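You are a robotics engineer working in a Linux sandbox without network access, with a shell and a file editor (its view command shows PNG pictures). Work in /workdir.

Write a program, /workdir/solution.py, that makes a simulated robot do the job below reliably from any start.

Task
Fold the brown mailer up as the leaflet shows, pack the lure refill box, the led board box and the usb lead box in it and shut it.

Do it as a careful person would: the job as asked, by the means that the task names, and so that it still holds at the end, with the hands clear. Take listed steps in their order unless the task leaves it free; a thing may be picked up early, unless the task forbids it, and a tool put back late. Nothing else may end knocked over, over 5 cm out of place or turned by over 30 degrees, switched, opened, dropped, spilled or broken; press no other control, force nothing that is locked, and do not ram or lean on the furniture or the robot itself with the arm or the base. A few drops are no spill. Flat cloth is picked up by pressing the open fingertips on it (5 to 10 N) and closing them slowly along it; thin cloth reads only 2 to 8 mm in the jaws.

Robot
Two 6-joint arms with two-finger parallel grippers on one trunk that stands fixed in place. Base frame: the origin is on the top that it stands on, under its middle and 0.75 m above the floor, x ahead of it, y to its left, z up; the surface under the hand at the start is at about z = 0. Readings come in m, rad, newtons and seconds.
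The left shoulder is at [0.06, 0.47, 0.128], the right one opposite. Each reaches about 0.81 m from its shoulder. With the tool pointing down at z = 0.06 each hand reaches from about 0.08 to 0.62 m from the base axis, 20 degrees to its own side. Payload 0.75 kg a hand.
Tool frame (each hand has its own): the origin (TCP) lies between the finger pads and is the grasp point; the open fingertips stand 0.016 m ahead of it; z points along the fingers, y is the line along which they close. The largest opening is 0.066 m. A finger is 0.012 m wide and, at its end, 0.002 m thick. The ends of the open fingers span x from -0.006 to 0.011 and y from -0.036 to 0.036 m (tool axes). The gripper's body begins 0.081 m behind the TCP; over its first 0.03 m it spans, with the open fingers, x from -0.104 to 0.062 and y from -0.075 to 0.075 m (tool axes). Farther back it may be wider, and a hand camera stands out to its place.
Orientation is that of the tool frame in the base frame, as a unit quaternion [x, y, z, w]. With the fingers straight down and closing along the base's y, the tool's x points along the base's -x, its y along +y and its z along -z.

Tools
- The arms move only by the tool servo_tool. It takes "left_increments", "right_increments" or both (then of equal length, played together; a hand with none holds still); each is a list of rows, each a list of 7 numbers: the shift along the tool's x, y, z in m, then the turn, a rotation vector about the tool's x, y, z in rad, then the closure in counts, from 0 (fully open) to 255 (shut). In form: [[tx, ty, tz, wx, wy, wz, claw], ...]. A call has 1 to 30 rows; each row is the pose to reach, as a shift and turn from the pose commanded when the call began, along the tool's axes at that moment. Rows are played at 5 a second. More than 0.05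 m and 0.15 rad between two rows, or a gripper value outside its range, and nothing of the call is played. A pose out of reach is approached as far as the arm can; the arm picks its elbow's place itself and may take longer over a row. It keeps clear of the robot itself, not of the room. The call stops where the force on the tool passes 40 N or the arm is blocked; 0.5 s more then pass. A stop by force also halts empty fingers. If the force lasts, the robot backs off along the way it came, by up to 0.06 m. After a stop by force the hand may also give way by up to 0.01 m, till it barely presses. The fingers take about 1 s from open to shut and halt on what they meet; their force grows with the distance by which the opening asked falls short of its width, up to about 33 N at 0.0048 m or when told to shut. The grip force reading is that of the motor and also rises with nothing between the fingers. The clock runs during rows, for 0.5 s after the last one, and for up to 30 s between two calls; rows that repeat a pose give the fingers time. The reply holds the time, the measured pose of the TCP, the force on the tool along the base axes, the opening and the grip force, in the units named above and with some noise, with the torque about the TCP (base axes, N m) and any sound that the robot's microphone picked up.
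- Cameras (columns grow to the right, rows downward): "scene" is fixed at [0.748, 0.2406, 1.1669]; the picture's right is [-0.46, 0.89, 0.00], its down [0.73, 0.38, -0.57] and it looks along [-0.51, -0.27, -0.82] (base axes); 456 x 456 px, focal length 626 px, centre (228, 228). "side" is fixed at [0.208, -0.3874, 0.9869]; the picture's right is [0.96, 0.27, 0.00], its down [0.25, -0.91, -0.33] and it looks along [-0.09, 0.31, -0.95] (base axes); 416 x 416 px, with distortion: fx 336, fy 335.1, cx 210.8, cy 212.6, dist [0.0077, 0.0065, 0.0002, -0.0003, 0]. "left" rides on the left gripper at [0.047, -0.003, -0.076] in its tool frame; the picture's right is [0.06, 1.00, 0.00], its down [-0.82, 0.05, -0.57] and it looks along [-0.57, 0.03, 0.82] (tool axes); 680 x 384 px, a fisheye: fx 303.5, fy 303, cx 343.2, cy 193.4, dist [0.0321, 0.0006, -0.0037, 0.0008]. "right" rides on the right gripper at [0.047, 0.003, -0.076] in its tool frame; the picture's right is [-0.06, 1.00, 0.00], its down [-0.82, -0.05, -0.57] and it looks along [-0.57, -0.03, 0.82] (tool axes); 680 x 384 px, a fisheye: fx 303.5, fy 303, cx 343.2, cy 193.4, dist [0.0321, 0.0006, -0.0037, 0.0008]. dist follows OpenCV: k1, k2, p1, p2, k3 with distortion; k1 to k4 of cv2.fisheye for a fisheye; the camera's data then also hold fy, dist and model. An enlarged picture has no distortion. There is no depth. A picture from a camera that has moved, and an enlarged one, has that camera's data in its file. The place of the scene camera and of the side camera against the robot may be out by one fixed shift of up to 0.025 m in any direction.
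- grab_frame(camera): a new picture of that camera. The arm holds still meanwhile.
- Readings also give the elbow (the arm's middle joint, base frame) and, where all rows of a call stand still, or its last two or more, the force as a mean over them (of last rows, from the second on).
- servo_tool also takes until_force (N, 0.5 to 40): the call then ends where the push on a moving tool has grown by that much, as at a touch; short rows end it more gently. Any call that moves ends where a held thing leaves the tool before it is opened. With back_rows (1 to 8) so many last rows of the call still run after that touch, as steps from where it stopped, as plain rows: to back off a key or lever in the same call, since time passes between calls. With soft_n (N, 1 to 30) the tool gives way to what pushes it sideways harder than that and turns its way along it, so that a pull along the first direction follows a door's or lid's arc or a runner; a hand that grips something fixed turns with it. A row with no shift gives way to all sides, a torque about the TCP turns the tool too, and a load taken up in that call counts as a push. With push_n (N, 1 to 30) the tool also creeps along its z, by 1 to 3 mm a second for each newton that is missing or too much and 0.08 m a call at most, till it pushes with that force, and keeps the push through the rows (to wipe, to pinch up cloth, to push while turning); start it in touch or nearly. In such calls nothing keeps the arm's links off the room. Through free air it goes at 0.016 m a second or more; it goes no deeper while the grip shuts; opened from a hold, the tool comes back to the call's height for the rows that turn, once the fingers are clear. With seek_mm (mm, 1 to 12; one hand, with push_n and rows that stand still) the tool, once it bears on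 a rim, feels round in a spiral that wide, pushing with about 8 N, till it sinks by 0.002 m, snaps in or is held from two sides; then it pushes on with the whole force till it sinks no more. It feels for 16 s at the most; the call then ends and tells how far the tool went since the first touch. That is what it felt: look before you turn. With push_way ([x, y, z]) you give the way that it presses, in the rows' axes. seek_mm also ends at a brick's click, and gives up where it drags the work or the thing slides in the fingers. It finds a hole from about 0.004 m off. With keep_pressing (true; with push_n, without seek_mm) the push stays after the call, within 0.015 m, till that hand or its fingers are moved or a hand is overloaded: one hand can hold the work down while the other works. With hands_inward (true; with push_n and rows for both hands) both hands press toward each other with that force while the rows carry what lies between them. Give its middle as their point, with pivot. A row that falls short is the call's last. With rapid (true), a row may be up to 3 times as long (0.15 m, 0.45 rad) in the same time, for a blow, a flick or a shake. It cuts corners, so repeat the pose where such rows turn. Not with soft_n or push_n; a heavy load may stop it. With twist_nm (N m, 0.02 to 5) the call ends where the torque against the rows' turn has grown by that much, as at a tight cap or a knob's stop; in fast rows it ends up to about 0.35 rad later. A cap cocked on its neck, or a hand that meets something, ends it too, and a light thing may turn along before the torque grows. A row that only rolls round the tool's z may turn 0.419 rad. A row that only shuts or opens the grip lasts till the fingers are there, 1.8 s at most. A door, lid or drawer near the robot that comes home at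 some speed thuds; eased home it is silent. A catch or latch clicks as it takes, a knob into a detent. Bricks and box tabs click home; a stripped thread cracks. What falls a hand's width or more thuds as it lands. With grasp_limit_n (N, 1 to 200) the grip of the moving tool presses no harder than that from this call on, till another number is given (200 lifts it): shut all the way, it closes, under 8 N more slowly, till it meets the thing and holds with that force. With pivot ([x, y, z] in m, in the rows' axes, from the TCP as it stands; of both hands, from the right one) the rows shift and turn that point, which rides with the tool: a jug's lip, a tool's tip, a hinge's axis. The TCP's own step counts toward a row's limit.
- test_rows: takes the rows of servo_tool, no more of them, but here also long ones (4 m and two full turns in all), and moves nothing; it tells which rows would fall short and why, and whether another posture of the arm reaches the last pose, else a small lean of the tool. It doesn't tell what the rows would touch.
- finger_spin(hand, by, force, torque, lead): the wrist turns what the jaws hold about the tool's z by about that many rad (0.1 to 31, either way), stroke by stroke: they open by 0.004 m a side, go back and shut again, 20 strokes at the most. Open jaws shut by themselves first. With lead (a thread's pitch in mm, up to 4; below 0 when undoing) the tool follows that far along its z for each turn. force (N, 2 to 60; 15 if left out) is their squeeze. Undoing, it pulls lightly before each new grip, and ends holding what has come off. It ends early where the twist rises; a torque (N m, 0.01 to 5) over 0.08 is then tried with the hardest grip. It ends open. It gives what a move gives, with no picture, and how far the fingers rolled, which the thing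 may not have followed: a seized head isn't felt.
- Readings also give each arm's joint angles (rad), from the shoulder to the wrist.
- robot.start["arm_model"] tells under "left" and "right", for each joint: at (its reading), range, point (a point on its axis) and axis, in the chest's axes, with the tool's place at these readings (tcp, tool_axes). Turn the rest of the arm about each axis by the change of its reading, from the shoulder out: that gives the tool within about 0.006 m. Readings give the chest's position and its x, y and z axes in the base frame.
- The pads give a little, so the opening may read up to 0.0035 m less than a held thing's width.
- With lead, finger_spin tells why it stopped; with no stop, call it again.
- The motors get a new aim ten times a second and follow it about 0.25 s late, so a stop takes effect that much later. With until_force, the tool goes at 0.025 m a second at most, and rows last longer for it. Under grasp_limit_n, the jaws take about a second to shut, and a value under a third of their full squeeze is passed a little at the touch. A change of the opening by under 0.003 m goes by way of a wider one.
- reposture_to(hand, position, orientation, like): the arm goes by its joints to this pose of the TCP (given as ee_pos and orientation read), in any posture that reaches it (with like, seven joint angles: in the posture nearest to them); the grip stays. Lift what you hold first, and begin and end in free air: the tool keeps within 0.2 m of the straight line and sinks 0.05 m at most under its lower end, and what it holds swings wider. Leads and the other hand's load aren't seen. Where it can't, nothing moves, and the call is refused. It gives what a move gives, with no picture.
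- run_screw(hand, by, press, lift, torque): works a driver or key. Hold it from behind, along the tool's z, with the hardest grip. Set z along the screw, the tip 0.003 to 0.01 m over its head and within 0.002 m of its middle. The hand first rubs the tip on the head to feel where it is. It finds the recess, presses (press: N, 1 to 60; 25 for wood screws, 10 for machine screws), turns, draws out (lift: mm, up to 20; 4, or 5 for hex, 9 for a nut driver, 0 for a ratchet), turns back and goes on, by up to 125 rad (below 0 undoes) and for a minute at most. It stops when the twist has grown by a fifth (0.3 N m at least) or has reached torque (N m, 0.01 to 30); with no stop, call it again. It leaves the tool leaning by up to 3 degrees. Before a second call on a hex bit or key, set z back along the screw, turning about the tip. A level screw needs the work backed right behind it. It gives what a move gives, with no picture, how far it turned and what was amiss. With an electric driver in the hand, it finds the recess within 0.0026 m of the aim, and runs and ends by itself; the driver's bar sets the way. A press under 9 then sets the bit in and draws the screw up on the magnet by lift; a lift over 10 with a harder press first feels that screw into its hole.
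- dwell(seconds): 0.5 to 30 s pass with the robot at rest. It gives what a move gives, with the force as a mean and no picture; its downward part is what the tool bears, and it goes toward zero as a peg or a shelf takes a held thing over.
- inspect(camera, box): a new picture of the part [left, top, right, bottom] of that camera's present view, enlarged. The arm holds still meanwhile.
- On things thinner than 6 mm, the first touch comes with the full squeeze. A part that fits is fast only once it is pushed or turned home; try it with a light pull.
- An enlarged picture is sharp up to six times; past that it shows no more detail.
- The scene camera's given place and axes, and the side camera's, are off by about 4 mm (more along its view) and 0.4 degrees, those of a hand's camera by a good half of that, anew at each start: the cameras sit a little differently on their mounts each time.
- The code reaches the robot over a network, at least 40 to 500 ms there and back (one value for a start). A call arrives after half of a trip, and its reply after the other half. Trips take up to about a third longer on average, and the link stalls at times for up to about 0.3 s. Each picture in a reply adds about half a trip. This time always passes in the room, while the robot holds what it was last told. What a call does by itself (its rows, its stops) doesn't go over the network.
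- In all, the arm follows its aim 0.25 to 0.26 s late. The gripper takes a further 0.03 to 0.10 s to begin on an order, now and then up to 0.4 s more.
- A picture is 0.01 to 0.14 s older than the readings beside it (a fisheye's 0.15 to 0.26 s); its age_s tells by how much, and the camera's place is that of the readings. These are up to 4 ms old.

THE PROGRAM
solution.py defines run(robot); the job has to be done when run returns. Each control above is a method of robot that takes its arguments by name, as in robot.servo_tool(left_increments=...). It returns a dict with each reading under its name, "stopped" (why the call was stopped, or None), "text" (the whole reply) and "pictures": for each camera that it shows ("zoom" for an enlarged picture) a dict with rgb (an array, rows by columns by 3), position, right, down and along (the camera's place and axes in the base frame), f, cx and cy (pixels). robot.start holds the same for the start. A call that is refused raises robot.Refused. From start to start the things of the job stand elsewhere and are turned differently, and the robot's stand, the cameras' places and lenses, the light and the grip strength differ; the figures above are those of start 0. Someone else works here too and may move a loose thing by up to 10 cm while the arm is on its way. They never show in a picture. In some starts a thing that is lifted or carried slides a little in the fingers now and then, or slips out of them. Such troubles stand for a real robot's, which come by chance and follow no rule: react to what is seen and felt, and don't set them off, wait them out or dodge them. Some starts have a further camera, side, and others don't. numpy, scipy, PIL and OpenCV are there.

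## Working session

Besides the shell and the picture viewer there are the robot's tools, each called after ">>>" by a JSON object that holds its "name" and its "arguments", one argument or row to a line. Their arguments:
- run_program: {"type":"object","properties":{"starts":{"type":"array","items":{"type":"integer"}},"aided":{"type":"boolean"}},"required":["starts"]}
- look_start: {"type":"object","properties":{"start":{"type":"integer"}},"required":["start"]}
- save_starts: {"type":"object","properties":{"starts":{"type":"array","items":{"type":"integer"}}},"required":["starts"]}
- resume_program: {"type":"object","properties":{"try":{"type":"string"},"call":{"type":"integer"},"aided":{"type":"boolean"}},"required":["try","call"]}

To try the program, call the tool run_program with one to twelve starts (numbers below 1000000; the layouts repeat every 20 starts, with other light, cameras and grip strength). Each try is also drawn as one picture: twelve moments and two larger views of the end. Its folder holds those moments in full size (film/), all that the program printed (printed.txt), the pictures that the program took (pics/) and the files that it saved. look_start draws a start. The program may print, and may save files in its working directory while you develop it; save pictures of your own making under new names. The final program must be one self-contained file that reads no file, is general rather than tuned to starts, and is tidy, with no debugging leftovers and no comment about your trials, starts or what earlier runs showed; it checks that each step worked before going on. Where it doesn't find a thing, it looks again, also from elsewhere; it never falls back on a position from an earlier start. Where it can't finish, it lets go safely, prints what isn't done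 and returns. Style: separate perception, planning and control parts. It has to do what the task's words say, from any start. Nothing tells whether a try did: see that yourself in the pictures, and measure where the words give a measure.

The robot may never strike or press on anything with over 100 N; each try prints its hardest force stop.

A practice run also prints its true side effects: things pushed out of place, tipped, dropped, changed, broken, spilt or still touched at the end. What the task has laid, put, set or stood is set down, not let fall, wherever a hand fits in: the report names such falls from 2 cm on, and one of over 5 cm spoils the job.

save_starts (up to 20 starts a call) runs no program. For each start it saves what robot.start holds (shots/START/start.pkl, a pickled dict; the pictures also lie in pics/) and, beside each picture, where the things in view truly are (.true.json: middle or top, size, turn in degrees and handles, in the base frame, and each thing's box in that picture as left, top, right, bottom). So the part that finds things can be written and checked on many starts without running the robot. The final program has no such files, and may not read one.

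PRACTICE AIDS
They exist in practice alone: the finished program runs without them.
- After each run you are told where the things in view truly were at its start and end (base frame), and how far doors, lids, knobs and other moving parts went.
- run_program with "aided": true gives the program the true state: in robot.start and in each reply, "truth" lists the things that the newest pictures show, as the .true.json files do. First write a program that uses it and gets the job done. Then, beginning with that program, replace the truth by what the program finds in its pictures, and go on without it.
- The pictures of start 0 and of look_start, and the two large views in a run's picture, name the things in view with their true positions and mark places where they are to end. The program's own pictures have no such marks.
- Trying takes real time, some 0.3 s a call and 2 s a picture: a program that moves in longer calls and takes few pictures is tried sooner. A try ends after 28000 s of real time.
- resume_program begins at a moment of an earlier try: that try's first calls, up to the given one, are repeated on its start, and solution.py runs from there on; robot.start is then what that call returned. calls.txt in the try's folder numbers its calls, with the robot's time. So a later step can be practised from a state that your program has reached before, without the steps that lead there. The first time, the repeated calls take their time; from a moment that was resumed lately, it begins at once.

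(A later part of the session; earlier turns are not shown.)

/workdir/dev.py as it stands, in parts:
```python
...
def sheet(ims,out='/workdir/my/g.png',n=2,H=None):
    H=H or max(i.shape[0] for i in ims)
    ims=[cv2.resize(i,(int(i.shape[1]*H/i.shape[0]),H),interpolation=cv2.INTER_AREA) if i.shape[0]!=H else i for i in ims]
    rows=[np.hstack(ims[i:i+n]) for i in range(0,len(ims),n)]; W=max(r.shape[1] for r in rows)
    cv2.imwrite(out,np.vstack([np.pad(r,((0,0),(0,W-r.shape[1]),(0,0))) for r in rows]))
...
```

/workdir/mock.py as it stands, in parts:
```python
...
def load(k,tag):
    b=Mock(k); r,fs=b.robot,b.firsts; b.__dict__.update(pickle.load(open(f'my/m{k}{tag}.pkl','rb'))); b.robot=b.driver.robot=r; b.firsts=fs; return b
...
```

>>> {"name": "run_program", "arguments": {
  "starts": [8,4],
  "aided": true
}}

```text
start 8: the program ran to its end; ended at 704 s after 292 calls; force stops 0; side effects: none; picture: runs/042_start8/film.png
truly, at the start (base frame, m): brown mailer middle [0.206, -0.016, 0.002], turned -109.0 degrees; lure refill box middle [0.133, -0.321, 0.02], turned -94.0 degrees; brown mailer inside top [0.21, -0.018, 0.003], turned -109.0 degrees; led board box middle [0.221, -0.322, 0.02], turned -91.0 degrees; usb lead box middle [0.309, -0.322, 0.021], turned -87.0 degrees; spares board middle [0.221, -0.322, 0.006], turned -91.0 degrees; brown mailer right lid wing middle [0.338, -0.172, 0.002], turned to 0.0 degrees (shut 90.0, open 0.0); brown mailer right back ear middle [0.251, -0.153, 0.002], turned to 0.0 degrees (shut 90.0, open 0.0); brown mailer right inner wall middle [0.143, -0.2, 0.002], turned to 0.0 degrees (shut 90.0, open 0.0); brown mailer left inner wall middle [0.269, 0.167, 0.002], turned to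 0.0 degrees (shut 90.0, open 0.0); brown mailer right wall top middle [0.154, -0.168, 0.002], turned to 0.0 degrees (shut 90.0, open 0.0); brown mailer right outer wall middle [0.166, -0.135, 0.002], turned to -0.0 degrees (shut 90.0, open 0.0); brown mailer left wall top middle [0.258, 0.135, 0.002], turned to 0.0 degrees (shut 90.0, open 0.0); brown mailer lid middle [0.371, -0.073, 0.002], turned to -0.0 degrees (shut 90.0, open 0.0); brown mailer tuck flap middle [0.449, -0.099, 0.002], turned to -0.0 degrees (shut 90.0, open 0.0); brown mailer back wall middle [0.29, -0.045, 0.002], turned to -0.0 degrees (shut 90.0, open 0.0)
truly, at the end (base frame, m): brown mailer middle [0.305, 0.075, 0.002], turned 93.0 degrees; lure refill box middle [0.133, -0.321, 0.02], turned -94.0 degrees; brown mailer inside top [0.301, 0.075, 0.003], turned 93.0 degrees; led board box middle [0.221, -0.322, 0.02], turned -91.0 degrees; usb lead box middle [0.309, -0.322, 0.021], turned -87.0 degrees; spares board middle [0.221, -0.322, 0.006], turned -91.0 degrees; brown mailer right lid wing middle [0.21, 0.175, 0.115], turned to 0.7 degrees (shut 90.0, open 0.0); brown mailer left lid wing middle [0.223, -0.035, 0.115], turned to 1.3 degrees (shut 90.0, open 0.0); brown mailer right wall top middle [0.297, 0.205, 0.056], turned to 28.7 degrees (shut 90.0, open 0.0); brown mailer right inner wall middle [0.299, 0.179, 0.076], turned to 63.8 degrees (shut 90.0, open 0.0); brown mailer tuck flap middle [0.194, 0.068, 0.195], turned to 0.0 degrees (shut 90.0, open 0.0)
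truly, parts that move: brown mailer right lid wing turns from 90 (shut) to 0 (open) degrees: 0 at the start, -1.6 to 6.1 on the way, 0.7 at the end; brown mailer right back ear turns from 90 (shut) to 0 (open) degrees: 0 at the start, -17.1 to 169.2 on the way, 89.5 at the end; brown mailer right inner wall turns from 90 (shut) to 0 (open) degrees: 0 at the start, 0 to 115.8 on the way, 63.8 at the end; brown mailer left inner wall turns from 90 (shut) to 0 (open) degrees: 0 at the start, 0 to 109.9 on the way, 60.7 at the end; brown mailer right wall top turns from 90 (shut) to 0 (open) degrees: 0 at the start, -0.1 to 56.3 on the way, 28.7 at the end; brown mailer right outer wall turns from 90 (shut) to 0 (open) degrees: -0 at the start, -0.6 to 96.1 on the way, 54.5 at the end; brown mailer left wall top turns from 90 (shut) to 0 (open) degrees: 0 at the start, -1.8 to 77.3 on the way, 44.4 at the end; brown mailer lid turns from 90 (shut) to 0 (open) degrees: -0 at the start, -0 to 9.1 on the way, 0.1 at the end

start 4: the program ran to its end; ended at 359 s after 175 calls; force stops 4, the hardest at 46 N; side effects: none; picture: runs/042_start4/film.png
truly, at the start (base frame, m): brown mailer middle [0.269, -0.15, 0.002], turned 112.0 degrees; lure refill box middle [0.355, 0.206, 0.02], turned 37.0 degrees; brown mailer inside top [0.265, -0.152, 0.003], turned 112.0 degrees; led board box middle [0.298, 0.272, 0.02], turned 40.0 degrees; usb lead box middle [0.241, 0.339, 0.021], turned 44.0 degrees; brown mailer front wall middle [0.35, -0.117, 0.002], turned to 0.0 degrees (shut 90.0, open 0.0); brown mailer right front ear middle [0.305, -0.011, 0.002], turned to -0.0 degrees (shut 90.0, open 0.0); brown mailer right outer wall middle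 [0.221, -0.035, 0.002], turned to -0.0 degrees (shut 90.0, open 0.0); brown mailer right wall top middle [0.208, -0.002, 0.002], turned to 0.0 degrees (shut 90.0, open 0.0); brown mailer left front ear middle [0.392, -0.224, 0.002], turned to -0.0 degrees (shut 90.0, open 0.0); brown mailer right inner wall middle [0.195, 0.029, 0.002], turned to 0.0 degrees (shut 90.0, open 0.0); brown mailer right back ear middle [0.145, -0.077, 0.002], turned to 0.0 degrees (shut 90.0, open 0.0); brown mailer back wall middle [0.187, -0.184, 0.002], turned to -0.0 degrees (shut 90.0, open 0.0); brown mailer left outer wall middle [0.316, -0.266, 0.002], turned to -0.0 degrees (shut 90.0, open 0.0); brown mailer left wall top middle [0.329, -0.298, 0.002], turned to 0.0 degrees (shut 90.0, open 0.0); spares board middle [0.298, 0.272, 0.006], turned 40.0 degrees
truly, at the end (base frame, m): brown mailer middle [0.284, -0.144, 0.002], turned -54.0 degrees; lure refill box middle [0.355, 0.206, 0.02], turned 37.0 degrees; brown mailer inside top [0.287, -0.142, 0.003], turned -54.0 degrees; led board box middle [0.298, 0.272, 0.02], turned 40.0 degrees; usb lead box middle [0.241, 0.339, 0.021], turned 44.0 degrees; brown mailer right inner wall middle [0.398, -0.301, 0.002], turned to 1.4 degrees (shut 90.0, open 0.0); brown mailer right wall top middle [0.378, -0.273, 0.002], turned to -1.4 degrees (shut 90.0, open 0.0); brown mailer right outer wall middle [0.357, -0.245, 0.002], turned to -0.0 degrees (shut 90.0, open 0.0); brown mailer right front ear middle [0.3, -0.274, 0.031], turned to -0.4 degrees (shut 90.0, open 0.0); brown mailer left lid wing middle [0.347, 0.031, 0.07], turned to 1.3 degrees (shut 90.0, open 0.0); brown mailer right back ear middle [0.417, -0.19, 0.019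], turned to 0.9 degrees (shut 90.0, open 0.0); brown mailer tuck flap middle [0.463, -0.014, 0.116], turned to 0.0 degrees (shut 90.0, open 0.0); brown mailer lid middle [0.408, -0.054, 0.069], turned to 0.3 degrees (shut 90.0, open 0.0); brown mailer right lid wing middle [0.47, -0.139, 0.07], turned to 1.2 degrees (shut 90.0, open 0.0); brown mailer left back ear middle [0.283, -0.003, 0.019], turned to 0.3 degrees (shut 90.0, open 0.0); brown mailer front wall middle [0.232, -0.181, 0.032], turned to 76.3 degrees (shut 90.0, open 0.0)
truly, parts that move: brown mailer front wall turns from 90 (shut) to 0 (open) degrees: 0 at the start, 0 to 134.1 on the way, 76.3 at the end; brown mailer right front ear turns from 90 (shut) to 0 (open) degrees: -0 at the start, -0.4 to 0.1 on the way, -0.4 at the end; brown mailer right outer wall turns from 90 (shut) to 0 (open) degrees: -0 at the start, -0.2 to 2.3 on the way, -0 at the end; brown mailer right wall top turns from 90 (shut) to 0 (open) degrees: 0 at the start, -1.4 to 0.8 on the way, -1.4 at the end; brown mailer left front ear turns from 90 (shut) to 0 (open) degrees: -0 at the start, -0.6 to -0 on the way, -0.6 at the end; brown mailer right inner wall turns from 90 (shut) to 0 (open) degrees: 0 at the start, 0 to 1.4 on the way, 1.4 at the end; brown mailer right back ear turns from 90 (shut) to 0 (open) degrees: 0 at the start, 0 to 0.9 on the way, 0.9 at the end; brown mailer back wall turns from 90 (shut) to 0 (open) degrees: -0 at the start, -0 to 75.6 on the way, 34.7 at the end
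```

```bash
cd /workdir; W=170 ./lg 042 8 "plan ('lift', 'back')" | grep -v "glance sh"
```

```text
 plan ('lift', 'back') 0.87 R:azi=45,lea=52,rol=315,fol=0,ris=0 L:alo=-60,asi=12,fli=-1 0s
[64] grip l tip [ 60.2 -62.6  40.8] err [-1.4  0.4 -3.5] F [-1. -0. -0.] op 1.7
[65] rock l tip [ 48.9 -60.8  97.6] err [-2.   2.3 -8.6] F [ 5.  3. -0.] op 1.7
[67] down l tip [ 62.2 -67.7  41.3] err [ 0.6 -4.5 -3.1] F [-9. -8.  3.] op 2.1
    snap 68 | BW=2 FW=92 RLW=4 | [235, -20, 10] -107 t8
[69] shift l tip [ 64.1 -34.7   4.3] err [ 2.4 -6.1 -0.3] F [ 7.  1. 24.] op 66.0
    snap 70 | BW=12 FW=91 L=8 RLW=5 | [236, -13, 2] -108 t0
[71] fold r tip [ 92.3  73.6 137.6] err [1.1 3.5 2.6] F [-4.  5. -0.] op 0.0
    snap 72 | BW=74 FW=91 L=9 RLW=6 | [236, -12, 2] -108 t0
== FW=81 BW=36 call 78 t=182 cpu=7 | BW=37 FW=81 | [237, -11, 2] -109 t0
 plan ('overfold', 'back') 1.41 R:azi=60,lea=68,rol=180,fol=0,ris=0 L:x=-158,y=0,azi=180,lea=40,rol=180 1s
[86] grip l tip [-157.5   -0.9    7.5] err [-0.7 -1.  -0.3] F [ 1.  1. 39.] op 60.2
[89] fold r tip [60.9 -4.  57.2] err [-0.5  8.   3. ] F [4. 7. 9.] op 0.0
    snap 90 | BW=141 FW=81? LBE=-9 LIW=2 LWT=-2 L=9 RBE=-9 | [237, -11, 2] -109 t0
== FW=80 BW=85 RLW=-3 call 96 t=233 cpu=9 | BW=84 FW=81? LBE=-5 RBE=-5 | [236, -10, 2] -109 t0
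 slide R:alo=-40,asi=0,fli=1 [ 233.9  -15.5 -109. ] -> [ 313.9   64.5 -119. ] 5
[101] grip r tip [ 37.5 -60.5  43.5] err [-0.7  3.1 -0.5] F [2. 0. 0.] op 2.1
 plan ('fold', ('back ear', -1)) 1.34 L:azi=180,lea=51,rol=180,fol=0.3,ris=20 R:x=120,y=-25,azi=0,lea=0,rol=270 5s
[112] grip r tip [120.5 -25.8   1.7] err [ 0.5  0.6 -1.3] F [-3. -1. 21.] op 0.1
[114] fold l tip [-51.7  46.4  28.7] err [-1.1 -1.6 -2.1] F [-2. -5.  1.] op 0.0
    snap 115 | BW=70 FW=79 LBE=158 RBE=-5 | [318, 68, 2] -119 t0
== FW=80 BW=71 LBE=92 RLW=-3 call 121 t=294 cpu=16 | BW=70? FW=79? LBE=92 RBE=-5 | [318, 67, 2] -119 t0
 plan ('fold', ('front ear', -1)) 0.5 L:asi=90,swi=0,fli=1 R:x=120,y=-25,azi=0,lea=0,rol=270 1s
[129] grip r tip [120.6 -26.7   1.7] err [ 0.6 -0.1 -1.3] F [-6. -4. 22.] op 0.1
[131] fold l tip [-59.5 -58.2  29.1] err [-1.8 -0.8 -2.7] F [-0.  3.  0.] op 11.4
    snap 132 | BW=70 FW=76 LBE=92 LFE=170 RBE=-5 | [318, 66, 2] -120 t0
== FW=75 BW=71 LFE=100 LBE=94 RLW=-3 call 138 t=331 cpu=17 | BW=70? FW=74 LBE=92 LFE=99 RBE=-5 | [318, 66, 2] -120 t0
 slide R:alo=-40,asi=0,fli=1 [ 316.5   59.4 -119.9] -> [296.5  19.4 -69.9] 6
[143] grip r tip [ 36.9 -67.7  47.5] err [-1.2  0.2  4.5] F [-3. -1. -1.] op 2.2
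 plan ('fold', ('back ear', 1)) 0.87 R:azi=15,lea=51,rol=180,fol=0.3,ris=20 L:x=-120,y=-25,azi=0,lea=0,rol=270 5s
[154] grip l tip [-120.1  -27.9    2.5] err [-0.1 -1.1 -0.5] F [ 2. -2. 27.] op 0.0
[156] fold r tip [49.3 55.3 31.3] err [-0.8  1.  -0.4] F [ 4. -6.  0.] op 0.0
    snap 157 | BW=66 FW=74 LBE=92 LFE=99 RBE=164 | [301, 23, 2] -70 t0
== FW=73 BW=66 LFE=99 LBE=93 RBE=68 call 163 t=395 cpu=24 | BW=66? FW=74? LBE=92 LFE=99 RBE=96 | [300, 24, 2] -70 t0
 plan ('fold', ('back ear', 1)) 0.67 R:azi=0,lea=44,rol=180,fol=0.3,ris=20 L:x=-120,y=-25,azi=0,lea=0,rol=90 1s
[170] grip l tip [-121.7  -24.2    2.5] err [-1.8 -0.8 -0.5] F [-1. -1. 25.] op 0.0
[172] fold r tip [48.4 59.2 31.2] err [-0.4 -0.1  1.3] F [ 4. -6. -0.] op 0.0
    snap 173 | BW=63 FW=74 LBE=92 LFE=99 RBE=169 | [300, 24, 2] -70 t0
== FW=74 BW=64 LFE=98 LBE=93 RBE=102 call 179 t=430 cpu=26 | BW=63? FW=74? LBE=92 LFE=99 RBE=101 | [300, 26, 2] -70 t0
 plan ('fold', ('front ear', 1)) 0.7 R:asi=90,swi=0,fli=1 L:x=-120,y=-25,azi=120,lea=16,rol=0 0s
[186] grip l tip [-123.3  -24.3    2.8] err [-2.4 -0.8 -1.4] F [ 1. -3. 18.] op 0.0
[188] fold r tip [ 55.9 -59.1  31.4] err [ 1.6  1.5 -0.2] F [ 5. -4.  0.] op 10.8
    snap 189 | BW=63 FW=76 LBE=92 LFE=99 RBE=101 RFE=169 | [301, 26, 2] -70 t0
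== FW=74 BW=64 LFE=98 LBE=94 RFE=100 RBE=101 call 195 t=463 cpu=28 | BW=63? FW=73 LBE=92 LFE=99 RBE=101 RFE=99 | [300, 27, 2] -70 t0
 plan ('right', 'back') 0.48 L:azi=135,lea=56,rol=45,fol=0,ris=0 R:x=-45,y=-20,azi=330,lea=16,rol=270 0s
[202] grip r tip [-44.8 -22.    1.6] err [ 0.9 -0.6 -2. ] F [-11.   8.  21.] op 0.0
[204] fold l tip [-95.2  43.6 131.1] err [ 1.1  1.4 -3.8] F [ 3.  5. -0.] op 0.0
    snap 205 | BW=92 FW=73 LBE=92 LFE=99 LLW=3 L=7 RBE=101 RFE=99 | [300, 26, 2] -70 t0
== FW=72 BW=86 LFE=97 LBE=91 RFE=100 RBE=101 call 210 t=491 cpu=30 | BW=84 FW=73 LBE=92 LFE=99 RBE=101 RFE=99 | [299, 24, 2] -70 t0
 slide L:alo=-40,asi=0,fli=-1 [298.5  16.1 -70. ] -> [318.5  56.1 100. ] 18
[216] grip l tip [ 40.8 -68.8  39.6] err [-0.8  0.9 -2.8] F [-7.  1.  0.] op 1.8
 plan ('roll', ('inner', -1)) 0.36 R:alo=-12,asi=0,fli=-1 L:alo=-60,asi=-12,fli=-1 6s
[227] grip l tip [ 62.4 -69.7  42.3] err [ 0.7 -0.3  0.1] F [ 3.  3. -0.] op 2.2
[228] rock l tip [ 68.7 -69.5  62.1] err [ 1.3 -0.1 -7. ] F [-4. -4. -1.] op 2.2
[230] down l tip [ 63.2 -69.7  41. ] err [ 1.4 -0.3 -1.2] F [-1. -5. 19.] op 2.2
    snap 231 | BW=81 FW=71 LBE=92 LFE=99 LIW=8 LOW=14 LWT=9 RBE=101 RFE=99 | [321, 63, 2] 101 t0
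[232] raise r tip [-107.3  -17.1   81. ] err [ 0.7 -3.2  4.1] F [-4.  4.  2.] op 54.4
    snap 233 | BW=81 FW=71 LBE=100 LFE=99 LIW=6 LOW=92 LWT=8 RBE=101 RFE=99 | [320, 63, 2] 101 t0
[234] lead l tip [ 63.5 -55.4  43.2] err [ 1.7  1.  -0.9] F [-6. -4.  7.] op 2.1
    snap 235 | BW=81? FW=90 LBE=93 LFE=105 LIW=7 LOW=91 LWT=9 RBE=101 RFE=99 | [320, 64, 2] 101 t0
[236] fold r tip [-78.  -18.9  57.4] err [-0.2 -5.1  8.4] F [-5.  4.  3.] op 40.4
    snap 237 | BW=82 FW=90 LBE=94 LFE=103 LIW=18 LOW=91 LWT=74 RBE=101 RFE=99 | [320, 64, 2] 101 t0
[240] finish r tip [-85.1 -17.4  31.5] err [ 4.5 -3.3  9. ] F [ 7. -5.  6.] op 8.2
    snap 241 | BW=82 FW=82 LBE=90 LFE=90 LIW=110 LOW=90 LWT=70 RBE=101 RFE=98 | [319, 70, 3] 101 t1
  [245] NO sh0.77 mv [3.3 0.5 0.1] BAD LWT=79/69 LIW=100/109 LFE~16 LWT~30 LIW~27
  [249] seen sh0.86 mv [5.1 1.3 0. ] LFE~15 LIW~6
== FW=83 BW=83 LFE=91 LBE=89 LOW=90 LWT=59 LIW=115 RFE=99 RBE=101 call 249 t=582 cpu=38 | BW=82? FW=82? LBE=90? LFE=90? LIW=109? LOW=90? LWT=69? RBE=101? RFE=98? | [319, 
 plan ('roll', ('inner', 1)) 1.83 L:alo=0,asi=30,fli=1 R:alo=30,asi=36,fli=1 0s
[255] grip r tip [-30.5 -61.2  46.8] err [0.9 0.1 3.5] F [-4.  6. -0.] op 2.4
[256] rock r tip [-36.5 -62.   57.1] err [ 2.4 -0.7 -0.7] F [ 3. -6.  1.] op 2.4
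[258] down r tip [-32.2 -69.5  44.8] err [-0.7 -0.6  3.2] F [-3.  6. 11.] op 2.4
    snap 259 | BW=82 FW=73 LBE=88 LFE=87 LIW=62 LOW=52 LWT=44 RBE=101 RFE=98 RIW=9 ROW=15 RWT=9 | [318, 66, 2] 101 t0
[260] raise l tip [111.5  -3.1  73.2] err [ 1.5 -1.5 -3.6] F [4. 3. 1.] op 54.7
    snap 261 | BW=82? FW=72 LBE=88 LFE=87 LIW=62 LOW=52 LWT=44 RBE=104 RFE=98 RIW=4 ROW=92 RWT=6 | [318, 66, 2] 101 t0
[262] lead r tip [-38.  -60.1  45. ] err [-6.6 -3.7  1.6] F [ 0. -7. 10.] op 5.9
    snap 263 | BW=82? FW=72 LBE=88? LFE=87 LIW=62 LOW=48 LWT=49 RBE=106 RFE=98 RIW=5 ROW=92 RWT=6 | [309, 66, 2] 94 t0
[264] fold l tip [74.2 -2.9 55. ] err [-2.4 -1.4  4.9] F [3. 2. 6.] op 41.0
    snap 265 | BW=79 FW=72 LBE=88? LFE=87 LIW=63 LOW=48 LWT=49 RBE=134 RFE=114 RIW=39 ROW=96 RWT=56 | [309, 66, 2] 94 t0
[268] finish l tip [79.6 -5.8 48.7] err [-9.3 -4.  27.3] F [-7. -4. 27.] op 25.6
    snap 269 | BW=74 FW=70 LBE=88 LFE=87 LIW=62 LOW=46 LWT=49? RBE=90 RFE=89 RIW=115 ROW=90 RWT=23 | [303, 62, 2] 90 t0
  [273] NO sh0.27 mv [ 5.   6.6 -4.6] BAD FW=77/71 BW=86/74 ROW=47/54 RWT=36/29 BW~90 TF~90 LBE~90 LLW~90 LOW~90 LWT~90 LIW~90 RFE~90 RBE~19 RLW~90 ROW~90 RWT~90 RIW~90
  [292] seen sh0.49 mv [11.6 12.2 -7.4] BAD BW=83/74 LBE=83/88 LOW=92/46 LWT=61/44 LIW=120/61 RBE=98/90 RWT=45/29 RIW=48/64 L~90 TF~90 LBE~90 LLW~90 LOW~90 LWT~90 RLW~90 
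dev.Trouble: the mailer cannot be made out
```

```bash
cd /workdir; W=170 ./lg 042 4 | grep -v "glance sh\|raise r\|grip r"
```

```text
== cal call 2 t=5 cpu=1 |  | [269, -150, 2] 112 t0
 plan ('lift', 'front') 0.36 R:alo=-62,asi=0,fli=-1 1s
    snap 10 | FW=2 | [264, -153, 2] 113 t0
[11] fold r tip [ 59.2 -62.   22.6] err [-4.6  9.2 -6.9] F [-5.  3. 21.] op 51.8
    snap 12 |  | [261, -155, 2] 112 t0
==  call 15 t=32 cpu=2 |  | [261, -155, 2] 112 t0
 plan ('lift', 'front') 0.33 R:alo=-62,asi=0,fli=-1 0s
    snap 22 | FW=2 | [255, -158, 2] 112 t0
[23] fold r tip [ 58.8 -62.5  22.5] err [-5.   9.2 -6.7] F [-4.  2. 20.] op 52.0
    snap 24 |  | [252, -161, 2] 111 t0
==  call 27 t=56 cpu=3 |  | [252, -161, 2] 111 t0
 plan ('lift', 'front') 0.35 R:alo=-62,asi=0,fli=-1 0s
    snap 34 | FW=3 | [247, -163, 2] 111 t0
[35] fold r tip [ 59.8 -62.4  22.8] err [-4.   8.4 -7.1] F [-0. -2. 19.] op 51.7
    snap 36 |  | [244, -165, 2] 111 t0
==  call 39 t=81 cpu=4 |  | [244, -165, 2] 111 t0
 plan ('lift', 'front') 0.31 R:alo=-62,asi=0,fli=-1 0s
    snap 46 | FW=2 | [239, -168, 2] 111 t0
[47] fold r tip [ 57.8 -65.9  25.6] err [-5.9  5.9 -3.7] F [-3. -1. 22.] op 59.9
    snap 48 | FW=49 | [233, -171, 2] 110 t0
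== FW=20 call 51 t=105 cpu=4 | FW=21 | [233, -171, 2] 110 t0
 plan ('lift', 'front') 0.33 R:alo=-62,asi=0,fli=-1 0s
[57] fold r tip [ 59.6 -65.7  27.1] err [-4.2  7.4  0.6] F [-4.  3. 28.] op 47.4
    snap 58 | FW=77 | [226, -175, 2] 109 t0
== FW=37 call 61 t=122 cpu=5 | FW=38 | [225, -175, 2] 109 t0
 plan ('lift', 'front') 0.4 R:alo=-30,asi=-16,fli=-1 0s
   TEXT 66 ['stopped in row 5 (right hand): the held thing left the tool; the commanded pose is now the measured one']
[67] fold r tip [ 31.3 -57.2   3.7] err [-0.6 -0.7 -2.6] F [ 1. -8. 22.] op 2.3
    snap 68 | FW=128 | [225, -173, 2] 109 t0
== FW=68 call 71 t=142 cpu=5 | FW=69 | [221, -172, 2] 109 t0
 plan ('overfold', 'front') 0.29 R:alo=-45,asi=0,fli=-1 0s
[76] fold r tip [ 42.8 -31.1   8.7] err [-3.9  0.8 -0.2] F [ 1. -5. 21.] op 20.6
    snap 77 | FW=132 | [216, -176, 2] 109 t0
== FW=80 call 81 t=172 cpu=6 | FW=80 | [213, -173, 2] 109 t0
 slide R:alo=-40,asi=0,fli=1 [ 215.1 -172.9  109.4] -> [295.1 -72.9 159.4] 6
 plan ('lift', 'back') 1.24 R:azi=135,lea=52,rol=45,fol=0,ris=0 L:alo=30,asi=-12,fli=-1 2s
   TEXT 90 ['left hand out of reach, approached as far as the arm can: row 12 (row 12: the arm would meet the other arm; short by 0.008 m and 0.035 rad)']
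  no travel ['left', 'right'] ((25,),)
[99] grip l tip [-33.5 -63.3  48.1] err [-5.   2.3  4.9] F [-4.  3.  0.] op 2.6
[100] rock l tip [-24.7 -62.3  94.4] err [-6.   3.3 -3.8] F [-6.  5.  0.] op 2.6
[102] down l tip [-36.1 -70.9  51.4] err [-7.6 -5.1  8.2] F [ 11. -12.   4.] op 4.0
    snap 103 | BW=5 FW=91 LLW=7 LOW=3 L=5 | [295, -57, 8] 156 t4
[104] shift l tip [-37.7 -38.5   2.5] err [-9.6 -9.8 -1.3] F [-5. -3. 16.] op 65.9
    snap 105 | BW=10 FW=92 LLW=4 L=6 | [290, -54, 2] 157 t0
[106] fold r tip [-93.1  70.6 134.4] err [-1.6  0.7 -0.5] F [ 2.  5. -0.] op 0.0
    snap 107 | BW=74 FW=92 LLW=7 L=9 | [289, -55, 2] 157 t0
== FW=80 BW=37 call 113 t=253 cpu=10 | BW=36 FW=80 | [284, -62, 2] 156 t0
 slide R:alo=-40,asi=0,fli=1 [284.7 -63.1 156.1] -> [ 284.7 -143.1  -53.9] 16
  [116] NO sh0.68 mv [ 0.2 -1.1  0.1]
 plan ('overfold', 'back') 1.4 L:azi=120,lea=68,rol=225,fol=0,ris=0 R:x=158,y=0,azi=0,lea=40,rol=0 4s
   TEXT 134 ['stopped in row 2 (right hand): the force on the tool passed its limit at 41 N (the readings are from after the stop); the commanded pose is now the measured
[134] hover+near STOPPED l tip [-106.3  205.4   74.1] err [0. 0. 0.] F [-1. -1. -1.] op 0.0
== FW=77 BW=35 call 139 t=307 cpu=15 | BW=35? FW=76 | [284, -144, 2] -54 t0
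 plan ('overfold', 'back') 1.39 L:azi=120,lea=68,rol=180,fol=0,ris=0 R:x=158,y=0,azi=0,lea=40,rol=180 0s
   TEXT 146 ['stopped in row 5 (right hand): the force on the tool passed its limit at 46 N (the readings are from after the stop); the commanded pose is now the measured
[146] grip STOPPED r tip [158.5  -0.2   8.1] err [0. 0. 0.] F [-0. -1.  3.] op 59.7
== FW=78 BW=35 call 151 t=328 cpu=17 | BW=35? FW=76 | [284, -144, 2] -54 t0
 plan ('overfold', 'back') 1.39 L:azi=120,lea=68,rol=180,fol=0,ris=0 R:x=158,y=0,azi=0,lea=40,rol=180 0s
   TEXT 158 ['stopped in row 5 (right hand): the force on the tool passed its limit at 44 N (the readings are from after the stop); the commanded pose is now the measured
[158] grip STOPPED r tip [156.6  -0.6   8. ] err [0. 0. 0.] F [ 1. -0.  4.] op 59.7
== FW=78 BW=35 call 163 t=342 cpu=18 | BW=35? FW=76 | [284, -144, 2] -54 t0
 plan ('overfold', 'back') 1.39 L:azi=120,lea=68,rol=180,fol=0,ris=0 R:x=158,y=0,azi=0,lea=40,rol=180 0s
   TEXT 170 ['stopped in row 5 (right hand): the force on the tool passed its limit at 44 N (the readings are from after the stop); the commanded pose is now the measured
[170] grip STOPPED r tip [157.1  -0.7   8. ] err [0. 0. 0.] F [ 1. -1.  5.] op 59.6
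== FW=78 BW=35 call 175 t=357 cpu=20 | BW=35? FW=76 | [284, -144, 2] -54 t0
dev.Trouble: dev: stuck
```

```bash
cd /workdir; W=150 ./lg 042 8 | head -34 | grep -v "glance\|plan"; python3 -c "
from dev import *
ims=[cv2.imread(f'runs/042_start8/f{n}.png') for n in (237,241,259,265,269)]
import pickle
from exp import *
V=pickle.load(open('runs/042_start8/o249.pkl','rb'))[0]
ims+=[v.rgb[:,:,::-1].astype(np.uint8) for v in V]
sheet(ims,n=4,H=420)
"
```

```text
== cal call 2 t=5 cpu=1 |  | [206, -16, 2] -109 t0
[8] grip r tip [-60.  -88.2   0.6] err [ 3.7 -4.8 -1.2] F [-3. -6. 21.] op 59.6
[9] raise r tip [-59.3 -87.1   1.8] err [ 4.4 -3.8 -1.3] F [-7. -6. 12.] op 59.2
    snap 10 | FW=2 | [208, -18, 2] -108 t0
[11] fold r tip [-59.4 -70.   21.9] err [ 3.9  1.2 -7.6] F [12. -4. 19.] op 52.7
    snap 12 | FW=2 | [212, -19, 2] -108 t0
==  call 15 t=34 cpu=2 | FW=2 | [219, -19, 2] -109 t0
[20] grip r tip [-61.9 -91.5   0.6] err [ 1.9 -7.9 -0.6] F [-10.  -7.  21.] op 64.0
[21] raise r tip [-58.7 -84.7   1.9] err [ 5.  -1.4 -1.3] F [-0. -3.  6.] op 60.1
    snap 22 | FW=3 | [222, -23, 2] -109 t0
[23] fold r tip [-59.2 -70.8  25.3] err [ 4.3  0.8 -3.8] F [ 9. -5. 20.] op 58.8
    snap 24 | FW=49 | [225, -23, 2] -110 t0
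== FW=20 call 27 t=59 cpu=3 | FW=21 | [226, -23, 2] -110 t0
[32] grip r tip [-28.3 -79.2   1.8] err [ 3.3  4.8 -1.2] F [-6. -3. 13.] op 45.7
   TEXT 33 ['stopped in row 9 (right hand): the held thing left the tool; the commanded pose is now the measured one']
[34] fold r tip [-31.3 -66.3  19.9] err [ 0.3  6.7 -6.4] F [10. -3. 17.] op 42.7
    snap 35 | FW=88 | [230, -23, 2] -110 t0
== FW=46 call 38 t=77 cpu=3 | FW=47 | [231, -23, 2] -110 t0
[43] grip r tip [-29.3 -67.    1.9] err [ 2.4  7.1 -1.1] F [-10.  -2.   8.] op 26.0
[44] fold r tip [-28.7 -55.2   3.5] err [ 2.8  0.6 -1.3] F [11. -7. 19.] op 1.7
    snap 45 | FW=127 | [233, -23, 2] -109 t0
== FW=67 call 48 t=98 cpu=4 | FW=68 | [237, -23, 2] -110 t0
```

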